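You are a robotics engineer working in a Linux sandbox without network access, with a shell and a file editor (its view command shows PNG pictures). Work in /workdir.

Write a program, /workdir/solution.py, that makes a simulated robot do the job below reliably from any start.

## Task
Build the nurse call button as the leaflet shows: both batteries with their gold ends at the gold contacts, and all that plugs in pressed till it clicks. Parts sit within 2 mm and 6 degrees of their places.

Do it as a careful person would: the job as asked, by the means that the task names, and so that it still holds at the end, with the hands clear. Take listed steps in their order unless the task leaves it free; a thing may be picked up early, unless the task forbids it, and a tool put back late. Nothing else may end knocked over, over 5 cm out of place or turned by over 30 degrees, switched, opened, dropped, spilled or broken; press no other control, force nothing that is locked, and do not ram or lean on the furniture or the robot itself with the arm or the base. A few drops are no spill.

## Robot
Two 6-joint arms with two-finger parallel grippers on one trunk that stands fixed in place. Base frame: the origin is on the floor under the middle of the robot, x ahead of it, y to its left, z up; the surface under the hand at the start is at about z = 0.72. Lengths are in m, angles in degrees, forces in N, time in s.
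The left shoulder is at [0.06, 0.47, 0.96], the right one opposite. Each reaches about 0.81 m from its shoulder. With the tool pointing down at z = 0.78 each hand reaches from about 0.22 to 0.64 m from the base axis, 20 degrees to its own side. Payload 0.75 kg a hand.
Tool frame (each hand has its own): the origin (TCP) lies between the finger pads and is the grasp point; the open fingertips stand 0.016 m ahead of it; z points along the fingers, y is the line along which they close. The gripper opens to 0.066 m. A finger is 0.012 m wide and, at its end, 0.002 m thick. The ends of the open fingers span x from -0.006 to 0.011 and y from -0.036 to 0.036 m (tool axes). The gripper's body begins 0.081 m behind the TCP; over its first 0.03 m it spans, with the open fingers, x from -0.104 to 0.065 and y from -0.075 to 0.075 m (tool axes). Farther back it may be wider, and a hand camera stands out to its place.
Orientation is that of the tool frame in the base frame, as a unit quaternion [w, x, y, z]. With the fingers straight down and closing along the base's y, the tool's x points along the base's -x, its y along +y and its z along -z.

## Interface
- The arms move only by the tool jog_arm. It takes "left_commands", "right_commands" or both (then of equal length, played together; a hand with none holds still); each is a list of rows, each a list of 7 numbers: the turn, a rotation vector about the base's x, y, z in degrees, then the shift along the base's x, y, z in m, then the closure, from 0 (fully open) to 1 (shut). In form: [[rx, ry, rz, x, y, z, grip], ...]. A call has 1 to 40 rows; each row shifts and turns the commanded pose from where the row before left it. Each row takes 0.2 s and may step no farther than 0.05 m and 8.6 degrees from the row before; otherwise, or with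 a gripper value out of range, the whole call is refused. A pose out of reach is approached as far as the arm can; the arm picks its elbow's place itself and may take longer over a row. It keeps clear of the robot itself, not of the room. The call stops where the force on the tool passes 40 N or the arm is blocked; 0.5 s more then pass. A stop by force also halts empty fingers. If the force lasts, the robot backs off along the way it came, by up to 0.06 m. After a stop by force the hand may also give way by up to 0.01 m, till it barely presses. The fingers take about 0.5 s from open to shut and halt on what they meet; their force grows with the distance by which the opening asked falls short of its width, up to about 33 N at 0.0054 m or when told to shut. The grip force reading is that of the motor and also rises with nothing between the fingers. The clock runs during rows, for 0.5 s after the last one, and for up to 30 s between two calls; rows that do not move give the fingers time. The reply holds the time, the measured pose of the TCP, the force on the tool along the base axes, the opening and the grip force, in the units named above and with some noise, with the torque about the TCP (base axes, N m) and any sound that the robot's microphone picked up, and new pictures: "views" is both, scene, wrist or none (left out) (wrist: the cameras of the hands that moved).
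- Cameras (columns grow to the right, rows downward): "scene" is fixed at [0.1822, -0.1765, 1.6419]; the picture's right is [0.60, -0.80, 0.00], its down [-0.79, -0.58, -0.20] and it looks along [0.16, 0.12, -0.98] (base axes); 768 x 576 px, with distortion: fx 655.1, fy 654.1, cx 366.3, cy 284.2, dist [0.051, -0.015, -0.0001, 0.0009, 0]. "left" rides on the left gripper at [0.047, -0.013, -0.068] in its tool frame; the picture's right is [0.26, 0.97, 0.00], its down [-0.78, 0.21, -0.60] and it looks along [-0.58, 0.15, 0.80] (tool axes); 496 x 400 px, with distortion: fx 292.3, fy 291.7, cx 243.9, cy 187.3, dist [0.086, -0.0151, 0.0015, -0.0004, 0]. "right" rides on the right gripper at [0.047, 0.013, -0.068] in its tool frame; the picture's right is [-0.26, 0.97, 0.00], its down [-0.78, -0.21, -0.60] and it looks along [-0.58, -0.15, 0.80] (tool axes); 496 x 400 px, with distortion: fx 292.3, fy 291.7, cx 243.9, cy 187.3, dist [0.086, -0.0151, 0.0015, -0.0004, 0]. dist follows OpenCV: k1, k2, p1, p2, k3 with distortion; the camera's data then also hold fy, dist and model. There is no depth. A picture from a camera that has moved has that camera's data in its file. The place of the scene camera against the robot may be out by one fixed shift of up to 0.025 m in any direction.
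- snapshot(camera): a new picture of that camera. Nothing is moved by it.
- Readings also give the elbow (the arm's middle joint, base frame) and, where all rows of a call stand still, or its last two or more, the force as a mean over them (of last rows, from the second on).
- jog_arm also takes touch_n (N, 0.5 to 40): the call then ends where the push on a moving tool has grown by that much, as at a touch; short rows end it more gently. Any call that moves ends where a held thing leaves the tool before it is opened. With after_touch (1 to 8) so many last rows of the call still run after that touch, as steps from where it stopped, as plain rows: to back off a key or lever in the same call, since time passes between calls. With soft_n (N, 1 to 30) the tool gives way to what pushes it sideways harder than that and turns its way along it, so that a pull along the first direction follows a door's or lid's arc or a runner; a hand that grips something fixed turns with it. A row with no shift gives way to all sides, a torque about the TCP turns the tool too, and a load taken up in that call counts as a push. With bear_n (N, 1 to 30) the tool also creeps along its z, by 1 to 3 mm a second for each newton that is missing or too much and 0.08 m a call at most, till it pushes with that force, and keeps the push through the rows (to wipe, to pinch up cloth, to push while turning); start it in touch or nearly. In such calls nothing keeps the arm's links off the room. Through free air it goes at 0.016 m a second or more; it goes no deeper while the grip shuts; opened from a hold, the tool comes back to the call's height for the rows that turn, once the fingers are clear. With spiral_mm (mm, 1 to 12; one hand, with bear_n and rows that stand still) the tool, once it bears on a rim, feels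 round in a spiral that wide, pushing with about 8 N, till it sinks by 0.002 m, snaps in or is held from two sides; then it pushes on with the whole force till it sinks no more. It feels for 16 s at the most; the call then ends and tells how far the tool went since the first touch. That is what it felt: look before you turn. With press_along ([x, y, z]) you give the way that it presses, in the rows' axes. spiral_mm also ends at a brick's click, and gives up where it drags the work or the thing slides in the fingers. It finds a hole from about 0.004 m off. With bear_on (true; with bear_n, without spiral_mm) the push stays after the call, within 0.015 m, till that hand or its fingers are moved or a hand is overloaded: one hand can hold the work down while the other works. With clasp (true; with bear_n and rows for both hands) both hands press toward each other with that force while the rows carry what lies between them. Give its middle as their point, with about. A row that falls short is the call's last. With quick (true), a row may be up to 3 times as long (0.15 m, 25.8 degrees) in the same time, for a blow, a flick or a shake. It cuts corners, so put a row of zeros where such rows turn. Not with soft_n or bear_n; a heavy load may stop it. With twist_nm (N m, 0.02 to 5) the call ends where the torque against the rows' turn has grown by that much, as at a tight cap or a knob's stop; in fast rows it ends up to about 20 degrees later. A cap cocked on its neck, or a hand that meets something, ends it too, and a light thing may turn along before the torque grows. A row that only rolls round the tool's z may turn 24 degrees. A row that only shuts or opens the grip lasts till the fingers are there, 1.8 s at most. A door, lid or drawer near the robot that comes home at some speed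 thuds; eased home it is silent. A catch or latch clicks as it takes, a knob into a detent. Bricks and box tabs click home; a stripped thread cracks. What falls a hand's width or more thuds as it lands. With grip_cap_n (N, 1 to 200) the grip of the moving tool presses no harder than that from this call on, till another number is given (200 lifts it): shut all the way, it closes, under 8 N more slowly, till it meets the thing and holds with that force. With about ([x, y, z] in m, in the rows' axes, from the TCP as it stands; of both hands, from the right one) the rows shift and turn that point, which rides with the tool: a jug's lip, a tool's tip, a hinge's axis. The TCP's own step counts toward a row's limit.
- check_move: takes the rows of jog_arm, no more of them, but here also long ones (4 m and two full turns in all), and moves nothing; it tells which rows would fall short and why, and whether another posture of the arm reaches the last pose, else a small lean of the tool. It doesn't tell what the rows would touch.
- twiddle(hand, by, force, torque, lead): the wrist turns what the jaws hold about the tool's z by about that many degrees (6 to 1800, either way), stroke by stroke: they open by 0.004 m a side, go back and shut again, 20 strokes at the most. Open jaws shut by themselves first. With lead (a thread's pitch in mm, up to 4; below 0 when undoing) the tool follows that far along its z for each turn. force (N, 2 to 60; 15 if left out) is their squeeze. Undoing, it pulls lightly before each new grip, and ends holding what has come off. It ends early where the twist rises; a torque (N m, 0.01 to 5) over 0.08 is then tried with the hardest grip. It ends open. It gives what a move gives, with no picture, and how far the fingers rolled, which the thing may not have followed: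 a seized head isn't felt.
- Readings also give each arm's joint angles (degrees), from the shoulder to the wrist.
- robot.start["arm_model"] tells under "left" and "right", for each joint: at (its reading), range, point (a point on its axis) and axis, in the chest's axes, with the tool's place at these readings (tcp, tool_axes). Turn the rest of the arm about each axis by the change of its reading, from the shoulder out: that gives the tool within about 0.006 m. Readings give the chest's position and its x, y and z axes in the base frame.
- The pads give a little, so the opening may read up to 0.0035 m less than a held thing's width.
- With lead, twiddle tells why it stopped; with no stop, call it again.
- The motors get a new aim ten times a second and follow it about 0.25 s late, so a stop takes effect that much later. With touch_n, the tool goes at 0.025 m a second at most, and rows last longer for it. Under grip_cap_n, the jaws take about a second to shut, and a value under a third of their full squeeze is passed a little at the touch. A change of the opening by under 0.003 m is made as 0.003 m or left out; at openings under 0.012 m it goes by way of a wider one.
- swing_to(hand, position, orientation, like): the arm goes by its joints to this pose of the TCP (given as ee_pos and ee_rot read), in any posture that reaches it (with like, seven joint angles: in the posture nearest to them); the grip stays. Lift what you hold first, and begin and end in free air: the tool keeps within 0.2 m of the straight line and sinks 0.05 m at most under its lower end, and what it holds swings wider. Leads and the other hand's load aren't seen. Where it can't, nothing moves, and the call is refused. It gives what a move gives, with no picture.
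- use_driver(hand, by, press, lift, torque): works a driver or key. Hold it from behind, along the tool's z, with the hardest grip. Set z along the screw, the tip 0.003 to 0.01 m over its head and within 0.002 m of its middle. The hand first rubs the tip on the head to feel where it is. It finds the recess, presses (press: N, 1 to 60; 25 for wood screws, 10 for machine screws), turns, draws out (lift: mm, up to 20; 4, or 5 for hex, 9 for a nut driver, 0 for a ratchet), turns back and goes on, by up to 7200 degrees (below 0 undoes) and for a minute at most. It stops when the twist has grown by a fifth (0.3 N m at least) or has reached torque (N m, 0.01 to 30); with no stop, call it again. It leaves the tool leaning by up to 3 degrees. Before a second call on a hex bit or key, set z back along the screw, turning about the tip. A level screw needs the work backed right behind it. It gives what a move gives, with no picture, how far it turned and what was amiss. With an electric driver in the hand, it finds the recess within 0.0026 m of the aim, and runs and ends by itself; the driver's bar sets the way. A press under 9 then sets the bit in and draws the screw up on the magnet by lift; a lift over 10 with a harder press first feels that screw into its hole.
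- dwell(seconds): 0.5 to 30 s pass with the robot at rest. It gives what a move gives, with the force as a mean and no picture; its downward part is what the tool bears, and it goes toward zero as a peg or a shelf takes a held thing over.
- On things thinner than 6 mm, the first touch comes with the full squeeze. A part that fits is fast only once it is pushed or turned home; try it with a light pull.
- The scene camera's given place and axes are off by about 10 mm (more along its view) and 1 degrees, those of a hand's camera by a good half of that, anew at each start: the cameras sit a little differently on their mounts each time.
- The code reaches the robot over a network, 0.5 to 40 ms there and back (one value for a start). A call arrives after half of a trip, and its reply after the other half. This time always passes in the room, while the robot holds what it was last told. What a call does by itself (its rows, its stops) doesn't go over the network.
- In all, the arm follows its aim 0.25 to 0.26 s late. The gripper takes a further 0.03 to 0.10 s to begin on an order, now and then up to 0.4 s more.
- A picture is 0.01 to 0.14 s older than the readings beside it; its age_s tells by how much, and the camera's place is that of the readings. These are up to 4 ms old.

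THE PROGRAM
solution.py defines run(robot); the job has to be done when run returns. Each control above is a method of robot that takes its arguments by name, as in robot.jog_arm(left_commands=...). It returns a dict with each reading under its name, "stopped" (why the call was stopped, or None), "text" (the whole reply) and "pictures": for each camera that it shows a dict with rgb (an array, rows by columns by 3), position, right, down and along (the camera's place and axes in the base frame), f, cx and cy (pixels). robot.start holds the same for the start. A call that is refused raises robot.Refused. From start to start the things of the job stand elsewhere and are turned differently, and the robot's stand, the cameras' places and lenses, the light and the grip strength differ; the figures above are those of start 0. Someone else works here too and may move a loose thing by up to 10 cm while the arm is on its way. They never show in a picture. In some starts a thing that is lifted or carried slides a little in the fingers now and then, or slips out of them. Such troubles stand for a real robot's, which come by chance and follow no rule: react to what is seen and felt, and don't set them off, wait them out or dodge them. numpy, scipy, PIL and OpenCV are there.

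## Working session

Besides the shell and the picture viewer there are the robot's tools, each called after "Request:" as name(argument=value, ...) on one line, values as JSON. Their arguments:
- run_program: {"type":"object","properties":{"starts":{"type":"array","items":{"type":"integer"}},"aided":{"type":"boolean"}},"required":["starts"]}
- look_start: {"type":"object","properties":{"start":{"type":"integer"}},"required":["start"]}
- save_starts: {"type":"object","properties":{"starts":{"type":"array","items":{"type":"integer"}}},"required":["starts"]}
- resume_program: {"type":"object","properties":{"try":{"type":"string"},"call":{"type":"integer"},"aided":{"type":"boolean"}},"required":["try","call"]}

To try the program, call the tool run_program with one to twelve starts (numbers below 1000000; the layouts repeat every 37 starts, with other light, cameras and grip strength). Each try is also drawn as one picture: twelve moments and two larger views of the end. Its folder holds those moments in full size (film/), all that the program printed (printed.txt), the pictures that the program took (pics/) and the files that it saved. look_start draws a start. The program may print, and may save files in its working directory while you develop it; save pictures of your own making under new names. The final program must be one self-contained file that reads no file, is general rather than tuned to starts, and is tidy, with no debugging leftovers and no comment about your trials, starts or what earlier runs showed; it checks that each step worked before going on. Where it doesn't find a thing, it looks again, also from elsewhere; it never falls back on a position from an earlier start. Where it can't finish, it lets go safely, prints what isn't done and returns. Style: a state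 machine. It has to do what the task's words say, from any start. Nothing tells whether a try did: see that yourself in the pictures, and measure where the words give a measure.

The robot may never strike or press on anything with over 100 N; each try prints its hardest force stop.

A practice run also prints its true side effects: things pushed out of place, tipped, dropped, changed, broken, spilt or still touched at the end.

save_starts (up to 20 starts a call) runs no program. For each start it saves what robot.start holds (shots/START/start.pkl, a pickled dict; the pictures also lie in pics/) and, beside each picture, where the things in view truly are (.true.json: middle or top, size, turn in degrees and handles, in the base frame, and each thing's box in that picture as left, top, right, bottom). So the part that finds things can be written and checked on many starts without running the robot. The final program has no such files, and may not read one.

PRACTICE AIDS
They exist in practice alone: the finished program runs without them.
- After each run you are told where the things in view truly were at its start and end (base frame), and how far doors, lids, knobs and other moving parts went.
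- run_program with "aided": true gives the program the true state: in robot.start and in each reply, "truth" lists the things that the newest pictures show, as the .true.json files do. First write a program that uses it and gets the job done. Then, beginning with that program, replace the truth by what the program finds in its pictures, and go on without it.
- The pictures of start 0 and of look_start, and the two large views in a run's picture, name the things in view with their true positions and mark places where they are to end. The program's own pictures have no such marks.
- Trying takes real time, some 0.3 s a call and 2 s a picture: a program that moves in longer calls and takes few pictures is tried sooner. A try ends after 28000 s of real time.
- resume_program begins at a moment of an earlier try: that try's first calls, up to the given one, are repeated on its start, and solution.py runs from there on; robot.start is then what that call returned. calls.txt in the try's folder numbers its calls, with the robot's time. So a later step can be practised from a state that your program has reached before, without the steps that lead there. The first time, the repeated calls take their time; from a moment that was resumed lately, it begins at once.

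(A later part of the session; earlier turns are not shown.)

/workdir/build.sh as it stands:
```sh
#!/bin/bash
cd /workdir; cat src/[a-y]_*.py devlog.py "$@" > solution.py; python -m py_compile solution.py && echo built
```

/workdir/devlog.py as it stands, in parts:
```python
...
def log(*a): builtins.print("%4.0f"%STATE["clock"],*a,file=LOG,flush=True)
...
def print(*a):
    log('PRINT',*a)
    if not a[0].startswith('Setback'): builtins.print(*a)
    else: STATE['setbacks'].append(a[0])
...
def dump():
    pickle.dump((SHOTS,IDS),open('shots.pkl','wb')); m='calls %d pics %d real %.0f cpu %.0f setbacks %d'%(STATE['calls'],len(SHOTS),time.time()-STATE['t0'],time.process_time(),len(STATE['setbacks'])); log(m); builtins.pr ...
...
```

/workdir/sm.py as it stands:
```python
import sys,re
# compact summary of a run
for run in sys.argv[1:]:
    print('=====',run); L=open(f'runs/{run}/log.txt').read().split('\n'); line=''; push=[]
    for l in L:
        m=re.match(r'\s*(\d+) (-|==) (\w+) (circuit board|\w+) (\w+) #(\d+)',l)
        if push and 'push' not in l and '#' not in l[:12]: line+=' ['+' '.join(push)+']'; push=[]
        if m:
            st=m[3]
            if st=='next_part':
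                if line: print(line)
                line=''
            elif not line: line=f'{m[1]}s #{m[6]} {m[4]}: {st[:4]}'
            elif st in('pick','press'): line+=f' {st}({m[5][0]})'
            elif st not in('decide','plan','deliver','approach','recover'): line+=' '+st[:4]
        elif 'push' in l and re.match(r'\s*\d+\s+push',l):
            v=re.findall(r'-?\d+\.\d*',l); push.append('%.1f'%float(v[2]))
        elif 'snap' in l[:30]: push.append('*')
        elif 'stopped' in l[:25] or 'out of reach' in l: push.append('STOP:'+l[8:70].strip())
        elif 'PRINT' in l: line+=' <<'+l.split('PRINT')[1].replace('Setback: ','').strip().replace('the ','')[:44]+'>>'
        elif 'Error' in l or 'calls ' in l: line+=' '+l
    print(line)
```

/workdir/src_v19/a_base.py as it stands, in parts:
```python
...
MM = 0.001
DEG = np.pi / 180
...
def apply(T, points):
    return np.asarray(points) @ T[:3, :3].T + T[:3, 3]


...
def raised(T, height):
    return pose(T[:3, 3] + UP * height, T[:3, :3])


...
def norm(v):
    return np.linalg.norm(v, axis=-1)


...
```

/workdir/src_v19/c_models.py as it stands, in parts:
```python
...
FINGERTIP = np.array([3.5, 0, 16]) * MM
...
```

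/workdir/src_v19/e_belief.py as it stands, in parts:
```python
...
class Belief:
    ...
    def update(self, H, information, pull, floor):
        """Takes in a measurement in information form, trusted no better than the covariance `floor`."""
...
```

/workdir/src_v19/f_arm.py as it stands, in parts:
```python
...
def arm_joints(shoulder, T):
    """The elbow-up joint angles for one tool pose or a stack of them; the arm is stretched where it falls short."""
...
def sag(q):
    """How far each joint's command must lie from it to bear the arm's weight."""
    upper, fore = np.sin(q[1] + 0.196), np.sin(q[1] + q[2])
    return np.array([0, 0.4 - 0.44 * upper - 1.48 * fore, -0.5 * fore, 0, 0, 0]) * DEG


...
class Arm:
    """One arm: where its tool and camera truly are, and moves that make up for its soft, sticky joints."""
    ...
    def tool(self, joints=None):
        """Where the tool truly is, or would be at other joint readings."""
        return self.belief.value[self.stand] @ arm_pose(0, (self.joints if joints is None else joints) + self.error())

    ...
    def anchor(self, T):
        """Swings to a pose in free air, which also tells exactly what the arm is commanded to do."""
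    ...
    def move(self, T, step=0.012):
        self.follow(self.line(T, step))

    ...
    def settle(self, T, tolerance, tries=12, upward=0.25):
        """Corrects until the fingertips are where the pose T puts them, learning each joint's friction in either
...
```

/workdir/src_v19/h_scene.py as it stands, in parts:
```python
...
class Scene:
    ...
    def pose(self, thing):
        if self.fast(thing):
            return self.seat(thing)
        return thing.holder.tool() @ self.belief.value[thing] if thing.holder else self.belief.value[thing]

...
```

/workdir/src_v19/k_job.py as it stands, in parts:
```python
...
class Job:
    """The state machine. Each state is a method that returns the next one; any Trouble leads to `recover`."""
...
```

View /workdir/v/a.png

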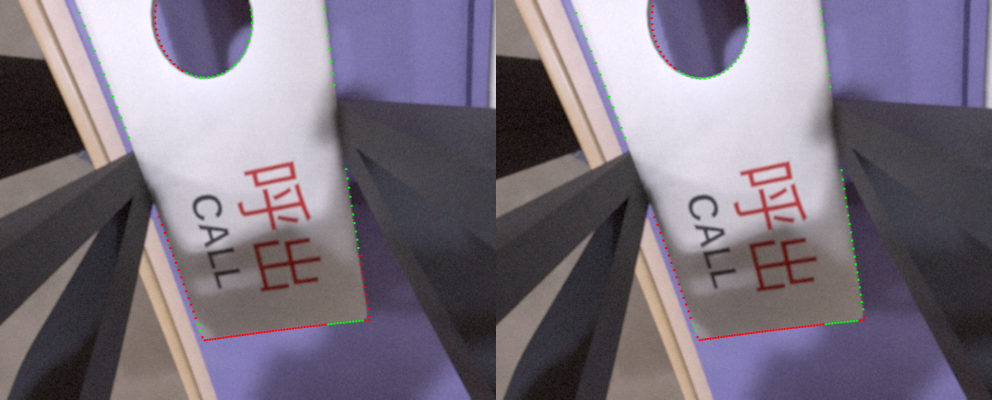

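```bash
cd /workdir && cat pf.py | head -40; grep -h -B1 -A0 "settle.* 1[012]$" runs/036_*/log.txt | grep settle | cut -c1-100; for r in 1 7 5 9 14 16 18 34; do python sm.py 036_start$r | grep "<<" | cut -c1-420; done
```

```text
def run(robot):
    job=Job(robot); arm=job.rig.arms[0]; D=[]; rng=np.random.default_rng(0)
    q=np.radians([-41.7,56,52.5,4.1,45.8,163.4]); T=arm.tool(q); arm.anchor(raised(T,.05)); arm.anchor(T); base=arm_joints(arm.shoulder,arm.command)
    def rec(tag):
        r=STATE['reply']; D.append(dict(tag=tag,c=arm_joints(arm.shoulder,arm.command),q=arm.joints,F=r['left_force'],Fm=r.get('left_mean force'),M=r['left_wrist_torque'],ja=r['left_joint angles'],sh=arm.shoulder))
    rec('swing')
    for k in range(4): arm.send([base]*3); rec('same')
    for k in range(6): arm.anchor(arm.tool(q+rng.uniform(-1,1,6)*.5*DEG)); rec('swing')
    for k in range(12): c=base.copy(); c[1]+=(-1)**k*DEG; arm.send([c]*3); rec('flip')
    for k in range(8): c=base.copy(); c[1]+=(-1)**k*DEG; arm.send([c]*12); rec('fliplong')
    for k in range(10):
        c0=arm_joints(arm.shoulder,arm.command); c=base.copy(); c[1]+=(-1)**k*DEG; arm.send(list(np.linspace(c0,c,7)[1:])+[c]*2); rec('flipslow')
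    for k in range(25): c=base.copy(); c[2]+=.1*k*DEG; arm.send([c]*3); rec('elbow')
    for k in range(20): arm.send([arm_joints(arm.shoulder,raised(arm.command,-.0005))]*3); rec('z')
    for k in range(12): arm.send([arm_joints(arm.shoulder,arm.command)]*3); rec('same')
    pickle.dump(D,open('d.pkl','wb'))
 864    settle [ 1.1  0.9 -9. ] -> [2.  1.7 2.7] [-0.   0.1 -0.2] 11
 407    settle [ 1.7 -2.1 -1.7] -> [ 1.6 -0.5  0.5] [0.7 0.4 0.3] 11
 638    settle [ 5.3 -4.1 -3.6] -> [ 2.9 -2.4  0.6] [-0.1 -0.3 -0.4] 12
 923    settle [4.3 3.3 3.2] -> [ 0.4  0.2 -0.3] [ 0.   0.4 -0.2] 11
1222    settle [ 2.6 -3.4 -1.3] -> [ 0.5 -3.2  3.5] [-0.   0.5 -0.3] 10
1248    settle [ 2.2 -1.4  1.7] -> [-0.8 -1.5  1.4] [ 0.   0.5 -0.4] 11
 899    settle [-0.7  0.4  0.3] -> [ 0.3 -0.4 -0.9] [-0.8 -0.8 -0.1] 10
1220    settle [ 0.7 -0.4  0.2] -> [2.6 1.5 3.8] [-0.5 -0.2 -0.3] 12
1330    settle [ 2.9  0.3 -0.5] -> [3.8 1.8 3.2] [ 0.3 -0.1 -0.4] 12
1348    settle [-0.   1.3 -3.7] -> [2.3 3.2 4.5] [0.  0.2 0.1] 12
1365    settle [ 0.5 -0.7 -0.2] -> [3.7 3.  5. ] [ 0.2 -0.4 -0.3] 12
 582    settle [ 0.5 -1.2  2.4] -> [ 0.6  0.9 -1.1] [-0.4 -0.6  0.7] 11
1611    settle [ 3.1  2.4 -5.7] -> [ 0.1  0.  -1.6] [-0.4 -0.9  0.5] 10
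1706    settle [-0.3  2.5 -7.6] -> [-0.1 -0.4 -1.3] [ 0.2 -0.6  0.8] 10
1721    settle [ 0.6  0.8 -2.7] -> [-1.4  0.2 -0.8] [0.3 0.9 0. ] 11
1297    settle [1.3 2.1 1.9] -> [0.9 0.2 0.8] [ 0.5 -0.4 -0.2] 12
1594    settle [-1.  -0.7  2.6] -> [ 1.1 -0.6 -0. ] [ 0.2 -0.5 -0.1] 10
1425    settle [ 0.6 -0.2  1.2] -> [ 0.8 -0.1 -0.2] [-0.6 -0.7 -0. ] 11
 321    settle [-0.3 -2.2 -1. ] -> [ 0.2 -1.   0.7] [-0.4  0.2  0.3] 10
 493    settle [ -1.9   1.6 -27.3] -> [-4.1  3.  -7.8] [ 0.3  0.5 -0.4] 12
1021    settle [-2.3 -0.1 -5.5] -> [ 0.1 -0.4 -0. ] [-0.1 -0.  -0. ] 10
1139    settle [ 1.7 -0.2 -1. ] -> [1.7 0.5 0.8] [0.4 0.5 0.1] 11
 918    settle [-1.6 -0.6 -4.1] -> [0.3 0.5 1.4] [0.  0.5 0.1] 11
 970    settle [3.8 1.  2. ] -> [ 1.4 -0.1  2.1] [-0.6  0.2  0.3] 12
652s #300 switch: exam pick(r) <<switch is not where it was.>>
1091s #555 key: fini <<The call button is built.>> 1098 calls 556 pics 140 real 2029 cpu 246 setbacks 1
341s #153 lamp: exam pick(l) set_ [-0.8 -0.8] exam pick(l) inse [3.4 -2.0 -4.5 -4.6] inse [1.8 -3.6 -3.6 -3.6 -9.9 -10.1] inse <<lamp cannot be lined up with its place.>> put_ set_ [1.6 1.5] exam pick(l) inse [6.4 6.3] [5.7 5.4] [5.9 5.2 4.2 * -0.3 -0.4] chec
1311s #729 key: fini <<The call button is built.>> 1320 calls 730 pics 153 real 2405 cpu 244 setbacks 1
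115s #21 radio: sear exam <<radio is not where it was.>>
302s #108 lamp: exam <<lamp is not where it was.>>
461s #163 radio: exam pick(l) set_ [2.9 2.9] exam pick(l) inse [6.8 6.7] [6.7 6.6 6.4 6.3 6.5] inse [7.1 7.2 7.1 6.7 6.6 7.2] inse [7.4 7.1 7.1 7.1 7.2] <<radio does not go in.>> set_ [1.0 1.1] exam
1434s #714 key: fini <<The call button is built.>> 1441 calls 715 pics 165 real 2569 cpu 350 setbacks 3
146s #29 radio: sear exam <<radio is not where it was.>>
162s #32 circuit board: exam pick(l) <<fingers do not get round circuit board.>>
406s #162 lamp: exam <<lamp is not where it was.>>
1000s #496 cover: exam pick(r) [STOP:#522 stopped in row 7 (right hand): the held thing left the to] <<part slipped out of right hand.>>
1233s #637 key: fini <<The call button is built.>> 1241 calls 638 pics 139 real 2166 cpu 260 setbacks 4
93s #19 battery: sear <<battery is nowhere to be seen.>>
1219s #623 key: fini <<The call button is built.>> 1226 calls 624 pics 156 real 2303 cpu 280 setbacks 1
132s #27 radio: sear exam <<radio is not where it was.>>
179s #36 lamp: sear exam <<lamp is not where it was.>>
1028s #517 key: fini <<The call button is built.>> 1035 calls 518 pics 123 real 1941 cpu 255 setbacks 2
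120s #21 radio: sear exam <<radio is not where it was.>>
313s #74 buzzer: exam pick(l) inse [2.8 2.8 2.5 1.6 -2.2 -5.5] inse [8.2 8.0 8.0 8.0 8.1] inse [7.1 7.0 6.8 6.8 6.9] <<buzzer does not go in.>> put_ set_ [-0.4 -0.4] exam
566s #235 radio: sear exam <<radio is not where it was.>>
1318s #662 key: fini <<The call button is built.>> 1325 calls 663 pics 155 real 2467 cpu 367 setbacks 3
300s #101 radio: sear exam <<radio is not where it was.>>
383s #139 lamp: exam pick(l) set_ [-1.2 -1.9] exam pick(l) set_ [-0.4 -0.3] exam pick(r) inse [4.8 4.6 4.3 1.3 0.8 1.1] inse [5.6 5.5] [2.4 0.9 -0.3 -0.8 -0.9 -0.8] inse [6.2 4.4 4.0 4.0 4.2] <<lamp does not go in.>> set_ [-2.0 -6.4] exam
1612s #820 key: fini <<The call button is built.>> 1620 calls 821 pics 179 real 2828 cpu 365 setbacks 2
```

```bash
cd /workdir && cat > pg.py <<'EOF'


def run(robot):
    job=Job(robot); arm=job.rig.arms[1]; arm.opening=.051; T=raised(arm.tool(),.012); arm.anchor(raised(T,.02))
    _c=Arm.correct
    def c(self,T):
        q0=self.joints; g=_c(self,T); log('  want',((g-q0)/DEG).round(2)[[0,1,2,4]].tolist(),'got',((self.joints-q0)/DEG).round(2)[[0,1,2,4]].tolist(),'cmd-q',((arm_joints(self.shoulder,self.command)-self.joints-sag(self.joints))/DEG).round(2)[[1,2]].tolist(),'miss',apply(T-self.tool(),FINGERTIP)/MM); return g
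    Arm.correct=c
    for k in range(5):
        arm.move(raised(T,.023)); arm.move(raised(T,.003),.006); arm.settle(T,.35*MM); log((arm.lead/DEG).round(2)[:,:3].tolist())
EOF
./build.sh pg.py
```

```text
built
```

Request:
resume_program(try="036_start3", call=684)

```text
start 3: the program crashed; ended at 1353 s after 0 calls; force stops 0; side effects: nc cover is still touched; picture: runs/037_start3/film.png
truly, at the start (base frame, m): circuit board middle [0.545, 0.15, 0.741], turned -90.0 degrees; signal lamp middle [0.561, 0.008, 0.736], turned -53.0 degrees; round buzzer middle [0.442, 0.076, 0.735], turned 48.0 degrees; push switch middle [0.456, -0.06, 0.736], turned 11.0 degrees; radio module middle [0.352, 0.249, 0.735], turned -158.0 degrees; battery cell middle [0.531, -0.282, 0.736], turned -151.0 degrees; battery cell middle [0.331, -0.222, 0.736], turned 132.0 degrees; call unit cover middle [0.39, -0.035, 0.742], turned -90.0 degrees; round call key middle [0.324, -0.337, 0.733], turned -108.0 degrees; lamp lens middle [0.454, -0.1, 0.737], turned -102.0 degrees; purple work board middle [0.46, -0.035, 0.728], turned -90.0 degrees; call unit back middle [0.51, -0.035, 0.739], turned -90.0 degrees; call button leaflet middle [0.695, -0.035, 0.853], turned -90.0 degrees
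truly, at the end (base frame, m): circuit board middle [0.51, -0.007, 0.743], turned -90.0 degrees; signal lamp middle [0.509, 0.028, 0.749], turned 7.0 degrees; round buzzer middle [0.509, 0.004, 0.749], turned 103.0 degrees; push switch middle [0.51, -0.024, 0.748], turned 1.0 degrees; radio module middle [0.504, -0.048, 0.748], turned -90.0 degrees; battery cell middle [0.521, -0.089, 0.745], turned -90.0 degrees; battery cell middle [0.496, -0.089, 0.745], turned -89.0 degrees; call unit cover middle [0.51, -0.036, 0.767], turned -91.0 degrees; round call key middle [0.324, -0.338, 0.732], turned -107.0 degrees; lamp lens middle [0.454, -0.1, 0.737], turned -102.0 degrees; call unit back middle [0.509, -0.036, 0.739], turned -90.0 degrees; purple work board middle [0.46, -0.035, 0.728], turned -90.0 degrees; call button leaflet middle [0.695, -0.035, 0.853], turned -90.0 degrees
Traceback (most recent call last):
  File "solution.py", line 2305, in run
    job=Job(robot); arm=job.rig.arms[1]; arm.opening=.051; T=raised(arm.tool(),.012); arm.anchor(raised(T,.02))
  File "solution.py", line 1766, in __init__
    self.rig = Rig(robot)
               ~~~^^^^^^^
  File "solution.py", line 851, in __init__
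    self.arms = [Arm(self, side) for side in ("left", "right")]
                 ~~~^^^^^^^^^^^^
  File "solution.py", line 683, in __init__
    mount = inv(self.reading) @ View(start["pictures"][side]).read
                                     ~~~~~~~~~~~~~~~~~^^^^^^
KeyError: 'left'
```

```bash
cd /workdir && sed -i 's/^    job=Job(robot); arm=job.rig.arms\[1\]/    robot.start["pictures"]["left"]=robot.snapshot(camera="left")["pictures"]["left"]\n&/' pg.py && ./build.sh pg.py
```

```text
built
```

Request:
resume_program(try="036_start3", call=684)

```text
start 3: the program ran to its end; ended at 1386 s after 31 calls; force stops 0; side effects: nc cover is still touched; picture: runs/038_start3/film.png
truly, at the start (base frame, m): circuit board middle [0.545, 0.15, 0.741], turned -90.0 degrees; signal lamp middle [0.561, 0.008, 0.736], turned -53.0 degrees; round buzzer middle [0.442, 0.076, 0.735], turned 48.0 degrees; push switch middle [0.456, -0.06, 0.736], turned 11.0 degrees; radio module middle [0.352, 0.249, 0.735], turned -158.0 degrees; battery cell middle [0.531, -0.282, 0.736], turned -151.0 degrees; battery cell middle [0.331, -0.222, 0.736], turned 132.0 degrees; call unit cover middle [0.39, -0.035, 0.742], turned -90.0 degrees; round call key middle [0.324, -0.337, 0.733], turned -108.0 degrees; lamp lens middle [0.454, -0.1, 0.737], turned -102.0 degrees; purple work board middle [0.46, -0.035, 0.728], turned -90.0 degrees; call unit back middle [0.51, -0.035, 0.739], turned -90.0 degrees; call button leaflet middle [0.695, -0.035, 0.853], turned -90.0 degrees
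truly, at the end (base frame, m): circuit board middle [0.51, -0.007, 0.743], turned -90.0 degrees; signal lamp middle [0.509, 0.028, 0.749], turned 7.0 degrees; round buzzer middle [0.509, 0.004, 0.749], turned 103.0 degrees; push switch middle [0.51, -0.024, 0.748], turned 1.0 degrees; radio module middle [0.504, -0.048, 0.748], turned -90.0 degrees; battery cell middle [0.521, -0.089, 0.745], turned -90.0 degrees; battery cell middle [0.496, -0.089, 0.745], turned -89.0 degrees; call unit cover middle [0.51, -0.036, 0.778], turned -90.0 degrees; round call key middle [0.324, -0.338, 0.732], turned -107.0 degrees; lamp lens middle [0.454, -0.1, 0.737], turned -102.0 degrees; call unit back middle [0.509, -0.036, 0.739], turned -90.0 degrees; purple work board middle [0.46, -0.035, 0.728], turned -90.0 degrees; call button leaflet middle [0.695, -0.035, 0.853], turned -90.0 degrees
```

```bash
cd /workdir && cut -c6-170 runs/038_start3/log.txt | head -45
```

```text
  want [0.03, 0.0, 0.0, -0.29] got [0.04, 0.02, 0.05, -0.43] cmd-q [-0.01, -0.05] miss [-0.3 -0.   0.4]
   settle [0.6 0.9 0. ] -> [-0.3 -0.   0.4] [ 0.2 -0.1 -0. ] 1
[[-0.0, 0.0, 0.0], [0.0, 0.0, 0.0]]
  want [0.04, -0.06, 0.0, -0.66] got [-0.03, 0.15, -0.39, -0.42] cmd-q [-1.05, 0.39] miss [-0.5  0.1  0.1]
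  want [0.03, -0.01, 0.0, 0.09] got [0.01, 0.02, 0.87, -0.08] cmd-q [-0.04, -0.87] miss [2.6 2.3 5. ]
  want [0.02, -0.46, 0.0, -0.54] got [-0.01, -0.84, 0.42, -0.85] cmd-q [-0.55, -0.42] miss [-0.4 -0.1 -1.8]
  want [0.02, 0.17, 0.0, -0.05] got [0.01, -0.0, 0.48, -0.36] cmd-q [1.01, -0.48] miss [0.3 0.4 0.7]
   settle [1.8 1.9 0.8] -> [0.3 0.4 0.7] [-0.3  0.5  0.4] 4
[[0.04, 0.07, 0.0], [0.0, -0.06, 0.0]]
  want [-0.06, 0.15, 0.0, -0.22] got [-0.02, 0.41, 0.25, -0.19] cmd-q [0.64, -0.25] miss [2.1 0.8 4.1]
  want [-0.06, -0.38, 0.0, -0.23] got [-0.03, -0.42, 0.32, -0.6] cmd-q [-0.74, -0.32] miss [ 0.1 -0.1  1.3]
   settle [ 0.8 -0.3 -1.5] -> [ 0.1 -0.1  1.3] [-0.1 -0.1  0.2] 2
[[0.04, -0.04, 0.0], [0.03, -0.08, 0.0]]
  want [0.05, 0.24, 0.0, -0.62] got [0.04, 0.34, 0.2, -0.31] cmd-q [0.7, -0.2] miss [1.8 1.5 2.2]
  want [0.01, -0.2, 0.0, -0.47] got [-0.01, 0.14, -0.05, -0.33] cmd-q [-1.1, 0.05] miss [0.7 1.2 3.4]
  want [0.05, -0.32, 0.0, -0.1] got [0.05, -0.1, -0.08, 0.07] cmd-q [-1.12, 0.08] miss [0.8 0.5 1.9]
  want [-0.01, -0.18, 0.0, -0.1] got [0.01, -0.45, 0.31, -0.45] cmd-q [-0.71, -0.31] miss [-0.5 -0.5 -1.3]
  want [-0.01, 0.12, 0.0, 0.09] got [-0.02, 0.02, 0.63, -0.29] cmd-q [0.86, -0.64] miss [1.  0.6 2.2]
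  want [-0.01, -0.2, 0.0, -0.14] got [-0.01, -0.59, 0.56, -0.43] cmd-q [-0.49, -0.56] miss [ 0.1  0.4 -1.1]
   settle [ 1.   1.3 -2.4] -> [ 0.1  0.4 -1.1] [-0.1  0.4  0.3] 6
[[0.04, -0.03, 0.0], [0.03, -0.12, 0.0]]
  want [0.04, -0.04, 0.0, -0.63] got [0.01, 0.09, -0.17, -0.76] cmd-q [-0.13, 0.17] miss [-1.1 -0.   0.5]
  want [0.06, -0.06, 0.0, 0.26] got [0.06, 0.17, -1.09, 1.37] cmd-q [-0.95, 1.09] miss [-0.2  0.1 -3.2]
  want [0.02, 0.3, 0.0, -0.22] got [-0.01, 0.23, 0.36, -0.47] cmd-q [0.88, -0.37] miss [0.1 0.6 1.1]
  want [0.04, -0.11, 0.0, -0.05] got [-0.01, 0.22, -0.79, 0.82] cmd-q [-1.14, 0.79] miss [ 0.4  0.5 -0.7]
  want [0.02, 0.07, 0.0, -0.23] got [0.01, 0.83, -0.99, 0.61] cmd-q [0.07, 0.99] miss [0.7 0.8 3. ]
  want [0.02, -0.28, 0.0, -0.05] got [0.01, -0.17, -0.15, 0.2] cmd-q [-1.05, 0.15] miss [0.5 0.4 0.4]
   settle [1.7 1.8 0.6] -> [0.5 0.4 0.4] [ 0.7 -0.5 -0.3] 6
[[0.08, -0.2, 0.0], [0.03, 0.15, 0.0]]
```

```bash
cd /workdir && cat > pg.py <<'EOF'


def run(robot):
    robot.start["pictures"]["left"]=robot.snapshot(camera="left")["pictures"]["left"]
    job=Job(robot); arm=job.rig.arms[1]; arm.opening=.051; T0=raised(arm.tool(),.012); arm.anchor(raised(T0,.02)); P={'g':0,'leak':0}; D=[]
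    _d=Arm.drive
    def d(self,q,push=0): return _d(self,q,push)-P['b']*np.array([0,0,1,0,0,0])+P['b']*P['w']*np.array([0,0,0,0,1,0])
    Arm.drive=d; _c=Arm.correct
    def c(self,T):
        q0=self.joints; g=_c(self,T); D.append(dict(P,q0=q0,goal=g,q=self.joints,drag=self.drag,cmd=arm_joints(self.shoulder,self.command),miss=apply(T-self.tool(),FINGERTIP)))
        P['b']=P['leak']*P['b']+P['g']*(self.joints-g)[2]; return g
    Arm.correct=c; rng=np.random.default_rng(0); V=[(0,0,0),(.5,0,0),(.5,.7,0),(.5,.7,.5)]; R={v:[] for v in V}
    for k in range(22):
        T=pose(T0[:3,3]+rng.normal(0,.002,3)*(1,1,0),T0[:3,:3])
        for v in V:
            P.update(g=v[0],leak=v[1],w=v[2],b=0,k=k); arm.lead=np.zeros((2,6))
            arm.move(raised(T,.023)); arm.move(raised(T,.003),.006); c0=STATE['calls']; m=arm.settle(T,.35*MM); R[v].append((STATE['calls']-c0,norm(m[:2])/MM))
    for v in V: r=np.array(R[v]); builtins.print(v,r[:,0].mean().round(1),r[:,1].mean().round(2),sorted(r[:,0].astype(int).tolist()),r[:,1].max().round(1))
    pickle.dump(D,open('d.pkl','wb'))
EOF
./build.sh pg.py
```

```text
built
```

Request:
resume_program(try="036_start3", call=684)

```text
start 3: the program ran to its end; ended at 2045 s after 652 calls; force stops 0; side effects: nc cover is still touched; picture: runs/039_start3/film.png
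truly, at the start (base frame, m): circuit board middle [0.545, 0.15, 0.741], turned -90.0 degrees; signal lamp middle [0.561, 0.008, 0.736], turned -53.0 degrees; round buzzer middle [0.442, 0.076, 0.735], turned 48.0 degrees; push switch middle [0.456, -0.06, 0.736], turned 11.0 degrees; radio module middle [0.352, 0.249, 0.735], turned -158.0 degrees; battery cell middle [0.531, -0.282, 0.736], turned -151.0 degrees; battery cell middle [0.331, -0.222, 0.736], turned 132.0 degrees; call unit cover middle [0.39, -0.035, 0.742], turned -90.0 degrees; round call key middle [0.324, -0.337, 0.733], turned -108.0 degrees; lamp lens middle [0.454, -0.1, 0.737], turned -102.0 degrees; purple work board middle [0.46, -0.035, 0.728], turned -90.0 degrees; call unit back middle [0.51, -0.035, 0.739], turned -90.0 degrees; call button leaflet middle [0.695, -0.035, 0.853], turned -90.0 degrees
truly, at the end (base frame, m): circuit board middle [0.509, -0.008, 0.743], turned -90.0 degrees; push switch middle [0.509, -0.025, 0.748], turned 1.0 degrees; radio module middle [0.504, -0.048, 0.748], turned -90.0 degrees; battery cell middle [0.521, -0.089, 0.745], turned -90.0 degrees; battery cell middle [0.496, -0.089, 0.745], turned -89.0 degrees; call unit cover middle [0.509, -0.036, 0.767], turned -91.0 degrees; round call key middle [0.324, -0.338, 0.732], turned -107.0 degrees; lamp lens middle [0.454, -0.1, 0.737], turned -102.0 degrees; call unit back middle [0.509, -0.036, 0.739], turned -90.0 degrees; purple work board middle [0.46, -0.035, 0.728], turned -90.0 degrees; call button leaflet middle [0.695, -0.035, 0.853], turned -90.0 degrees
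(0, 0, 0) 6.1 0.72 [3, 4, 4, 4, 4, 4, 4, 5, 5, 5, 6, 6, 6, 6, 6, 6, 7, 7, 8, 10, 12, 12] 2.9
(0.5, 0, 0) 5.5 0.56 [1, 1, 2, 3, 3, 3, 4, 4, 5, 5, 5, 5, 5, 6, 6, 7, 7, 8, 9, 10, 11, 12] 1.4
(0.5, 0.7, 0) 4.5 0.42 [1, 1, 1, 2, 2, 2, 3, 3, 3, 4, 4, 4, 5, 5, 6, 6, 7, 7, 8, 8, 8, 10] 0.7
(0.5, 0.7, 0.5) 5.4 0.44 [1, 1, 2, 2, 3, 4, 5, 5, 6, 6, 6, 6, 6, 6, 6, 6, 7, 7, 7, 8, 8, 10] 0.9
```

```bash
cd /workdir && wc src/*.py && cat build.sh && cat src/k_job.py
```

```text
    76    201   1546 src/a_base.py
   174   1175   8644 src/b_shapes.py
    90    793   5162 src/c_models.py
   204   1610  12478 src/d_view.py
    62    330   2687 src/e_belief.py
   256   1678  13213 src/f_arm.py
   109    948   6696 src/g_parts.py
   149    847   7427 src/h_scene.py
   311   2214  17578 src/i_find.py
   308   2160  16274 src/j_plan.py
   475   2549  22457 src/k_job.py
  2214  14505 114162 total
#!/bin/bash
cd /workdir; cat src/[a-y]_*.py devlog.py "$@" > solution.py; python -m py_compile solution.py && echo built


# ---------------------------------------------------------------- the job

MOST_SETBACKS, MOST_MISSES, MOST_TOUCHES = 20, 3, 4
GRIP_FORCES, FINGERTIP_FORCES = (4, 8, 12, 16, 19, 22, 25, 27), (5, 10, 15, 19, 23, 26, 29, 32)
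# Where a part is aimed after one miss and the next, in the tool's axes; a hand's camera judges x least well.
AIMS = np.array([(-0.9, 0, 0), (0.9, 0, 0), (0, 0.9, 0), (0, -0.9, 0), (-1.6, 0, 0), (1.6, 0, 0)]) * MM


def insertion_failed(trail):
    """Whether more force has stopped bringing a part deeper although it is not in, or the fingers slip past it."""
    heights = trail[:, 2]
    on_rim = len(heights) > 3 and heights[-3] - heights[-1] < 0.5 * MM and heights[-1] > 1.5 * MM
    return on_rim or heights[-1] < -4 * MM


def press_failed(trail):
    """Whether the fingertips stay too high for a part that is in its place, or have come down beside it."""
    return len(trail) > 3 and trail[-1, 2] > 5.5 * MM or len(trail) > 0 and trail[-1, 2] < -4.5 * MM


class Job:
    """The state machine. Each state is a method that returns the next one; any Trouble leads to `recover`."""

    def __init__(self, robot):
        self.rig = Rig(robot)
        self.scene, self.random, self.aims = Scene(self.rig), np.random.default_rng(0), itertools.cycle(AIMS)
        self.arm, self.part, self.cover = self.rig.arms[0], self.scene.mat, self.scene.parts[-1].host
        self.grip = self.roll = self.target = self.aim = None
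        self.relays = self.misses = self.touches = self.doubt = 0
        self.surveyed = self.closing = self.perched = False

    def run(self):
        state = self.get_ready
        while state and self.part.setbacks <= MOST_SETBACKS:
            try:
                state = state()
            except Trouble as trouble:
                print(f"Setback: {trouble}.")
                self.part.setbacks += 1
                if isinstance(trouble, Slip):
                    self.lose()
                state = self.recover
        self.finish()

    # ---- states

    def get_ready(self):
        for arm in self.rig.arms:
            self.scene.view(arm, self.rig.robot.start["pictures"][arm.side])
        return self.find_board

    def find_board(self):
        """Looks from above; failing that, again with the arms drawn back, and then with the hands' cameras."""
        camera = ("scene", "scene", "left", "right")[self.part.setbacks % 4]
        for arm in self.rig.arms if self.part.setbacks else ():
            arm.anchor(parking(arm))
        mat = find_work_board(View(self.rig.call("snapshot", camera=camera)["pictures"][camera]))
        if mat is None:
            raise Trouble(f"the {camera} camera does not show the work board")
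        self.scene.begin(mat)
        return self.survey

    def survey(self):
        """Each hand looks over its half of the work board, which also shows how its joint readings err."""
        scene, votes = self.scene, 0
        for arm, side in zip(self.rig.arms, (-1, 1)):
            tied = 0
            for x, y, distance in ((0.2, -0.05, 0.29), (0.1, -0.11, 0.24), (0.02, 0, 0.19)):
                view = self.observe(apply(scene.pose(scene.mat), (side * x, y, 0)), distance, arms=[arm], tries=30)
                if view.tied:
                    tied, votes = tied + 1, votes + leaflet_votes(scene, view)
                    place_leaflet(scene, votes)
                    review(scene, view)
            if not tied:
                raise Trouble(f"the {arm.side} hand does not find the work board")
        self.surveyed = True
        return self.next_part

    def next_part(self):
        """Searches once for each part that has not shown yet, so that the hands keep clear of it; after that takes
        up the part whose turn it is. Before the cover goes on, all that it will hide is inspected."""
        unsought = [part for part in self.scene.parts if not part.known and not part.sought]
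        if self.due() is self.cover and not self.closing:
            self.closing = True
            self.doubt_what_is_under(self.cover)
        part = max(unsought, key=lambda part: part.radius, default=self.due())
        if part is None:
            return None
        if part is not self.part or part.doubted:
            self.part, self.relays, self.touches, self.perched = part, 0, 0, False
        if part.clicked or part.seated:
            part.seated = part.doubted = False
            return self.inspect
        return self.examine if part.known else self.search

    def search(self):
        """Looks where the part has been least looked for, then follows up its best likeness."""
        scene, part = self.scene, self.part
        grid = apply(scene.pose(scene.mat), FIELD_GRID[5::10, 5::10]).reshape(-1, 3)
        part.unseen, part.sought = np.ones(len(grid)) * part.unseen / np.mean(part.unseen), True
        if part.sure:
            part.unseen += 8 * np.exp(-(norm(grid - scene.centre(part)) / 0.1) ** 2)
            part.sure = False
        for _ in range(3):
            if best_lead(scene, part, PROMISING) is not None:
                break
            best = (np.exp(-(norm(grid[:, None] - grid) / 0.07) ** 2) @ part.unseen).argmax()
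            view = self.observe(grid[best], 0.2, self.askew(0.25))
            missed = np.clip((norm(grid - view.camera[:3, 3]) / 0.33) ** 6, 0.03, 0.8)
            part.unseen *= np.where(view.sees(grid, scene.bodies(), 30), missed, 1)
            part.unseen[norm(grid - grid[best]) < 0.04] *= 0.3
            review(scene, view)
            if part.known:
                return self.next_part
        lead = best_lead(scene, part)
        if lead is None:
            part.ruled_out.clear()
            part.leads.clear()
            raise Trouble(f"the {part.name} is nowhere to be seen")
        scene.put(part, lead, spread(3, 5))
        return self.examine

    def examine(self):
        """Looks at the part from nearby, and from two more sides where its attitude is not plain."""
        scene, part = self.scene, self.part
        spot, distance = scene.centre(part), 0.118 + 1.5 * part.radius
        views = [self.observe(spot, distance, self.askew(0.12 * min(part.setbacks, 3)))]
        part.known = locate(scene, part, views, spot, FAINT)
        T = scene.pose(part)
        if part.known and (part.shiny or not part.sure or tilt(T) > 20 * DEG):
            lying = 20 * DEG < tilt(T) < 160 * DEG
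            axis = np.cross(UP, T[:3, 1]) + 0.1 * T[:3, 2] if part.shiny else T[:3, 2 if lying else 0]
            views += [self.observe(scene.centre(part), distance, UP + side * unit(axis * (1, 1, 0))) for side in (-0.85, 0.85)]
            part.known = locate(scene, part, views, scene.centre(part), (LIKELY + FOUND) / 2)
        if not part.known:
            part.ruled_out.append(spot)
            review(scene, views[0])
            raise Trouble(f"the {part.name} is not where it was")
        part.leads.clear()
        scene.track(views[-1], part)
        review(scene, views[0], part)
        return self.decide

    def decide(self):
        """Is the part home, in its place but askew or not yet pushed home, or still to be fetched?"""
        part = self.part
        aside, height, lean, turn = self.offset()
        part.clicked &= aside < 6 * MM
        if part.clicked:
            part.seated = abs(turn) < 3.2 * DEG or not part.topples or self.touches >= 3
        elif part is not self.due():
            return self.next_part
        elif not part.clicks:
            part.seated = self.rests_in_place()
        elif aside < 3 * MM and height < part.entry and max(lean, abs(turn)) < 15 * DEG and not self.perched:
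            if self.touches < MOST_TOUCHES:
                return self.press
            part.seated = height < 2 * MM
            part.setbacks += 2
        if not part.seated:
            return self.plan
        part.doubted, part.setbacks = False, 0
        return self.next_part

    def plan(self):
        """Chooses hand and grip: straight to the part's place, or by way of rests where it can be taken anew."""
        part = self.part
        self.doubt = 0 if part.clicked else 2.5 * (not part.flat) + 5 * self.perched
        self.aim, self.misses, self.perched = np.zeros(3), 0, False
        self.touches = self.touches + 1 if part.clicked else 0
        plan = self.best_plan()
        if not plan.steps:
            raise Trouble(f"no hand can take the {part.name} as it lies")
        self.arm, self.grip, self.scene.belief.value[part], self.roll = plan.step(0)
        return self.pick

    def pick(self):
        scene, part, arm, grip = self.scene, self.part, self.arm, self.grip

        def above(height):
            return raised(scene.pose(part) @ grip.tool @ self.roll, height)

        top = apply(scene.pose(part), part.points)[:, 2].max() - apply(above(0), FINGERTIP)[2]
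        arm.opening = WIDEST
        travel(scene, arm, above(top + 0.035))
        self.watch()
        arm.opening = widest(scene, part, grip, above(0), (7, 5, 3.5))
        arm.move(above(top + 0.007))
        self.watch()
        arm.settle(above(top + 0.003), 0.9 * MM)
        arm.move(above(0), 0.004)
        if norm(arm.settle(above(0), 0.6 * MM, 9, 0.5)) > 3 * MM:
            raise Trouble(f"the fingers do not get round the {part.name}")
        arm.grip(max(grip.width - 7 * MM, 0))
        scene.take(arm, part, grip)
        if not self.holding():
            self.release()
            raise Trouble(f"the fingers did not close on the {part.name} as they should")
        if part.clicked:
            return self.straighten
        arm.rise(0.03)
        return self.deliver

    def straighten(self):
        """Turns a part that has clicked in askew, without lifting it."""
        scene, part = self.scene, self.part
        try:
            self.arm.move(nudge(scene.pose(part), np.r_[0, 0, 0, -UP * self.offset()[3]]) @ inv(scene.belief.value[part]))
        finally:
            self.release()
        return self.check

    def deliver(self):
        """Chooses where the part goes, as it now sits in the hand."""
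        scene, part, hold = self.scene, self.part, copy.copy(self.grip)
        if not self.watch() or self.misses >= MOST_MISSES:
            self.doubt = np.inf
        hold.tool = inv(scene.belief.value[part])
        plan = self.best_plan((self.arm, hold))
        if not plan.steps:
            return self.put_away
        *_, place, play = plan.step(1)
        if len(plan.steps) == 2:
            self.target = inv(scene.seat(part)) @ place
            return self.approach
        self.target = inv(scene.pose(scene.mat)) @ place @ hold.tool @ play @ inv(hold.tool)
        self.target[2, 3] -= apply(self.target, part.points)[:, 2].min()
        return self.set_down

    def put_away(self):
        """Chooses a place for the held part that needs no knowledge of how it sits in the hand."""
        scene = self.scene
        self.target = inv(scene.pose(scene.mat)) @ let_down(scene, self.arm, self.part, gaping(self.grip, 1.5 * MM))
        return self.set_down

    def set_down(self):
        scene, arm = self.scene, self.arm

        def above(height):
            return raised(scene.pose(scene.mat) @ self.target, height) @ inv(scene.belief.value[self.part])

        travel(scene, arm, above(0.015))
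        self.watch()
        if norm(arm.settle(above(0.004), MM, 5, 0.5)) > 5 * MM and self.part.setbacks < MOST_SETBACKS:
            raise Trouble(f"the {self.part.name} cannot be brought down there")
        arm.press(above(0), 0, (2,), lambda trail: False)
        self.release()
        self.relays += 1
        self.part.setbacks += 1
        return self.examine

    def approach(self):
        travel(self.scene, self.arm, self.over_place(self.part.entry + 0.028))
        self.watch()
        return self.insert

    def insert(self):
        """Lines the part up with its place and pushes it in. It starts again where the arm has strayed on the way
        down, and aims anew where the part has met the rim."""
        part, arm = self.part, self.arm
        arm.move(self.over_place(part.entry + 0.005), 0.006)
        if (not self.watch() or part is not self.due()) and self.misses:
            return self.put_away
        over, depth = self.over_place(part.entry + 2 * MM), min(part.entry - 2.5 * MM, 3.5 * MM) * part.clicks
        forces = (3, 6) if not part.clicks else GRIP_FORCES[:5] if part.topples else GRIP_FORCES

        def strayed(trail):
            return len(trail) == 1 and norm(trail[0, :2]) > 1.3 * MM and trail[0, 2] > part.entry - 1.5 * MM

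        for spare in (2, 1, 0):
            if norm(gap(over, arm.tool())[3:]) > 8 * DEG or norm(arm.settle(over, 0.35 * MM)[:2]) > 2.5 * MM:
                self.misses += 1
                raise Trouble(f"the {part.name} cannot be lined up with its place")
            if not strayed(self.push(self.over_place(0), depth, forces,
                                     lambda trail: spare and strayed(trail) or insertion_failed(trail))):
                break
        if part.clicked or self.watch() and self.stands_in_place():
            self.release()
            return self.check
        self.aim, self.misses = next(self.aims), self.misses + 1
        if self.misses >= MOST_MISSES:
            self.doubt_what_is_under(part)
            raise Trouble(f"the {part.name} does not go in")
        return self.insert

    def press(self):
        """Pushes the part home with the fingertips."""
        scene, part = self.scene, self.part
        touches = presses(part, (0.1, 0.55, -0.45)[self.touches % 3] * part.radius * (not part.topples))
        tools, bodies = scene.seat(part) @ touches, scene.obstacles(part)
        (index, _), arm = min(((best_pose(arm, tools, part.straddle, bodies, aslant(part, tools), 200), arm)
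                               for arm in self.rig.arms), key=lambda option: option[0][1])
        self.touches += 1
        if index is None:
            raise Trouble(f"no hand can press the {part.name}")
        height = max(self.offset()[1], 0)
        self.arm, arm.opening = arm, part.straddle
        travel(scene, arm, raised(tools[index], height + 0.018))
        scene.look(arm)
        T = scene.seat(part) @ touches[index]
        arm.settle(raised(T, height + 0.006), 0.6 * MM)
        self.perched = press_failed(self.push(T, height, FINGERTIP_FORCES, press_failed)) and not part.clicked
        arm.rise(0.03)
        if self.perched:
            scene.put(part, raised(scene.seat(part), part.entry), spread(1.5, 4), part.host)
            raise Trouble(f"the {part.name} does not stand as it should to be pushed home")
        return self.check

    def check(self):
        """Looks whether the part that the hand has just left sits in its place."""
        self.arm.grip(WIDEST, 0.03)
        self.expect_in_place()
        seen = self.seen_in_place(self.scene.look(self.arm))
        fine = self.part.clicked or (self.stands_in_place() if self.part.clicks else self.rests_in_place())
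        return self.decide if seen and fine else self.inspect

    def inspect(self):
        """The same from above, and for a second opinion from two opposite sides. A part that has clicked in stays
        with its host, so where it does not show, it is the host that is in doubt."""
        scene, part = self.scene, self.part
        self.expect_in_place()
        spot, distance, axis = scene.centre(part), 0.11 + part.radius, scene.seat(part)[:3, 0]
        if self.seen_in_place(self.observe(spot, distance)) and (part.clicks or self.rests_in_place()):
            return self.decide
        self.expect_in_place()
        seen = any([self.seen_in_place(self.observe(spot, distance, UP + side * axis)) for side in (-0.5, 0.5)])
        if part.clicked and not seen:
            self.expect_in_place()
            part.host.doubted = True
        return self.decide if seen or part.clicked else self.examine

    def recover(self):
        """Gets the hand clear of the work and takes the job up again."""
        if not self.surveyed:
            return self.find_board
        arm = self.arm
        if arm.held and arm.held.clicked:
            self.scene.let_go(arm.held)
        if not arm.held and arm.opening < arm.gap - 2 * MM:
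            arm.grip(min(arm.gap + 6 * MM, WIDEST))
        low = self.scene.pose(self.scene.mat)[2, 3] + 0.06 - apply(arm.tool(), FINGERTIP)[2]
        if low > 0:
            arm.rise(min(low, 0.015) if arm.held else low)
        return self.deliver if arm.held else self.next_part

    def finish(self):
        """Puts down what is still held, takes the hands clear and tells what has been done."""
        for step in (self.empty_hand, *[functools.partial(park, self.scene, arm) for arm in self.rig.arms]):
            for _ in range(3 * self.surveyed):
                try:
                    step()
                    break
                except Trouble as trouble:
                    print(f"Setback: {trouble}.")
        left = [part.name for part in self.scene.parts if not part.seated]
        silent = [part.name for part in self.scene.parts if part.seated and part.clicks and not part.clicked]
        print(f"Not done: {', '.join(left)} not fitted." if left else "The call button is built.")
        if silent:
            print(f"Not sure: no click was heard from {', '.join(silent)}.")

    # ---- steps that the states share

    def observe(self, spot, distance, direction=UP, arms=None, tries=4):
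        self.arm, tool = vantage(self.scene, arms or self.rig.arms, spot, distance, direction)
        self.arm.opening = WIDEST
        travel(self.scene, self.arm, tool)
        return self.scene.survey(self.arm, tries)

    def best_plan(self, held=None):
        luck = functools.partial(self.random.exponential, 0.4 * min(self.part.setbacks, 5))
        return Plan(self.scene, self.part, luck, 2 + 2 * self.relays, self.doubt, held)

    def askew(self, amount):
        return UP + self.random.normal(0, amount, 3) * (1, 1, 0)

    def watch(self):
        """Looks where the part is now, before the fingers or between them; returns whether that shows."""
        scene, part = self.scene, self.part
        if part.holder and not self.holding(4 * MM):
            raise Slip(f"the {part.name} is no longer in the hand")
        view = scene.look(self.arm)
        for amount in (0.7, 4):
            if part.holder:
                scene.slide(part, amount)
            else:
                scene.belief.loosen(part, spread((amount, amount, amount / 3), (0, 0, amount)))
            if scene.track(view, part, 10).good:
                return True
        if not part.holder:
            raise Trouble(f"the {part.name} is not where it was")
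        return False

    def expect_in_place(self):
        scene, part = self.scene, self.part
        home = part.clicked or not part.clicks
        height = 0 if home else np.clip(self.offset()[1], 0, part.entry)
        noise = spread((0.6, 0.6, 1 if part.clicked else 2), (1.5, 1.5, 4) if home else 3)
        scene.put(part, raised(scene.seat(part), height), noise, part.host)
        part.flat = part.sure = False

    def seen_in_place(self, view):
        part = self.part
        result = self.scene.track(view, part, 10)
        return result.good and (part.clicked or not part.clicks or result.support > 0.7 and self.offset()[1] > -2 * MM)

    def stands_in_place(self):
        """Whether the part is far enough in its place to stay there by itself."""
        part, (aside, height, lean, _) = self.part, self.offset()
        near = aside < (2.2 if part.topples else 3) * MM
        return near and -3 * MM < height < part.steady and lean < (12 if part.clicks else 3) * DEG

    def rests_in_place(self):
        """Whether a part that does not click lies as it should."""
        aside, height, lean, turn = self.offset()
        return aside < 1.6 * MM and height < 2 * MM and max(lean, abs(turn)) < 4 * DEG

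    def due(self):
        """The first part in the leaflet's order that is not known to be home."""
        return next((part for part in self.scene.parts if part.doubted or not part.seated), None)

    def doubt_what_is_under(self, part):
        parts = self.scene.parts
        for other in parts[:parts.index(part)] if part is self.cover else [part.host]:
            other.doubted = True

    def holding(self, tolerance=2.2 * MM):
        return abs(self.arm.gap + 1.1 * MM - self.grip.width) < tolerance

    def offset(self):
        """How far the part is beside and above its place, and how far it leans and is turned from it."""
        part, T = self.part, self.scene.pose(self.part)
        seats = self.scene.seat(part) @ part.alike
        seat = seats[np.argmax((seats[:, :3, :3] * T[:3, :3]).sum((1, 2)))]
        shift = apply(T - seat, part.centre)
        turn = seat[:3, :3].T @ gap(T, seat)[3:]
        if len(part.alike) > 4:
            turn -= unit(rotvec(part.alike[1])) * (unit(rotvec(part.alike[1])) @ turn)
        turn = seat[:3, :3] @ turn
        return norm(shift[:2]), shift[2], norm(turn[:2]), turn[2]

    def over_place(self, height):
        """The tool's pose that holds the part so high over its place."""
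        scene, part = self.scene, self.part
        return raised(scene.seat(part) @ self.target, height) @ inv(scene.belief.value[part]) @ pose(self.aim)

    def push(self, T, height, forces, stuck):
        """Pushes from that height over T until there is a click or the fingertips' trail shows them to be `stuck`."""
        clicks = self.rig.clicks
        try:
            return self.arm.press(T, height, forces, lambda trail: self.rig.clicks > clicks or stuck(trail))
        finally:
            self.part.clicked |= self.rig.clicks > clicks
            self.scene.jostle()

    def release(self):
        self.scene.let_go(self.part)
        self.arm.grip(widest(self.scene, self.part, self.grip, self.arm.tool(), (8, 6, 4.5, 3.5, 2.5)))
        self.arm.rise(0.032)

    def lose(self):
        """Takes a part that has left the fingers to lie below them."""
        scene, part = self.scene, self.part
        centre, turn = scene.centre(part), scene.pose(part)[:3, :3]
        centre[2] = min(centre[2], Ground(scene, part).rest(part, centre, turn)[0])
        scene.put(part, pose(centre - turn @ part.centre, turn), spread(5, 5))

    def empty_hand(self):
        if self.arm.held:
            self.put_away()()


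def run(robot):
    Job(robot).run()
```

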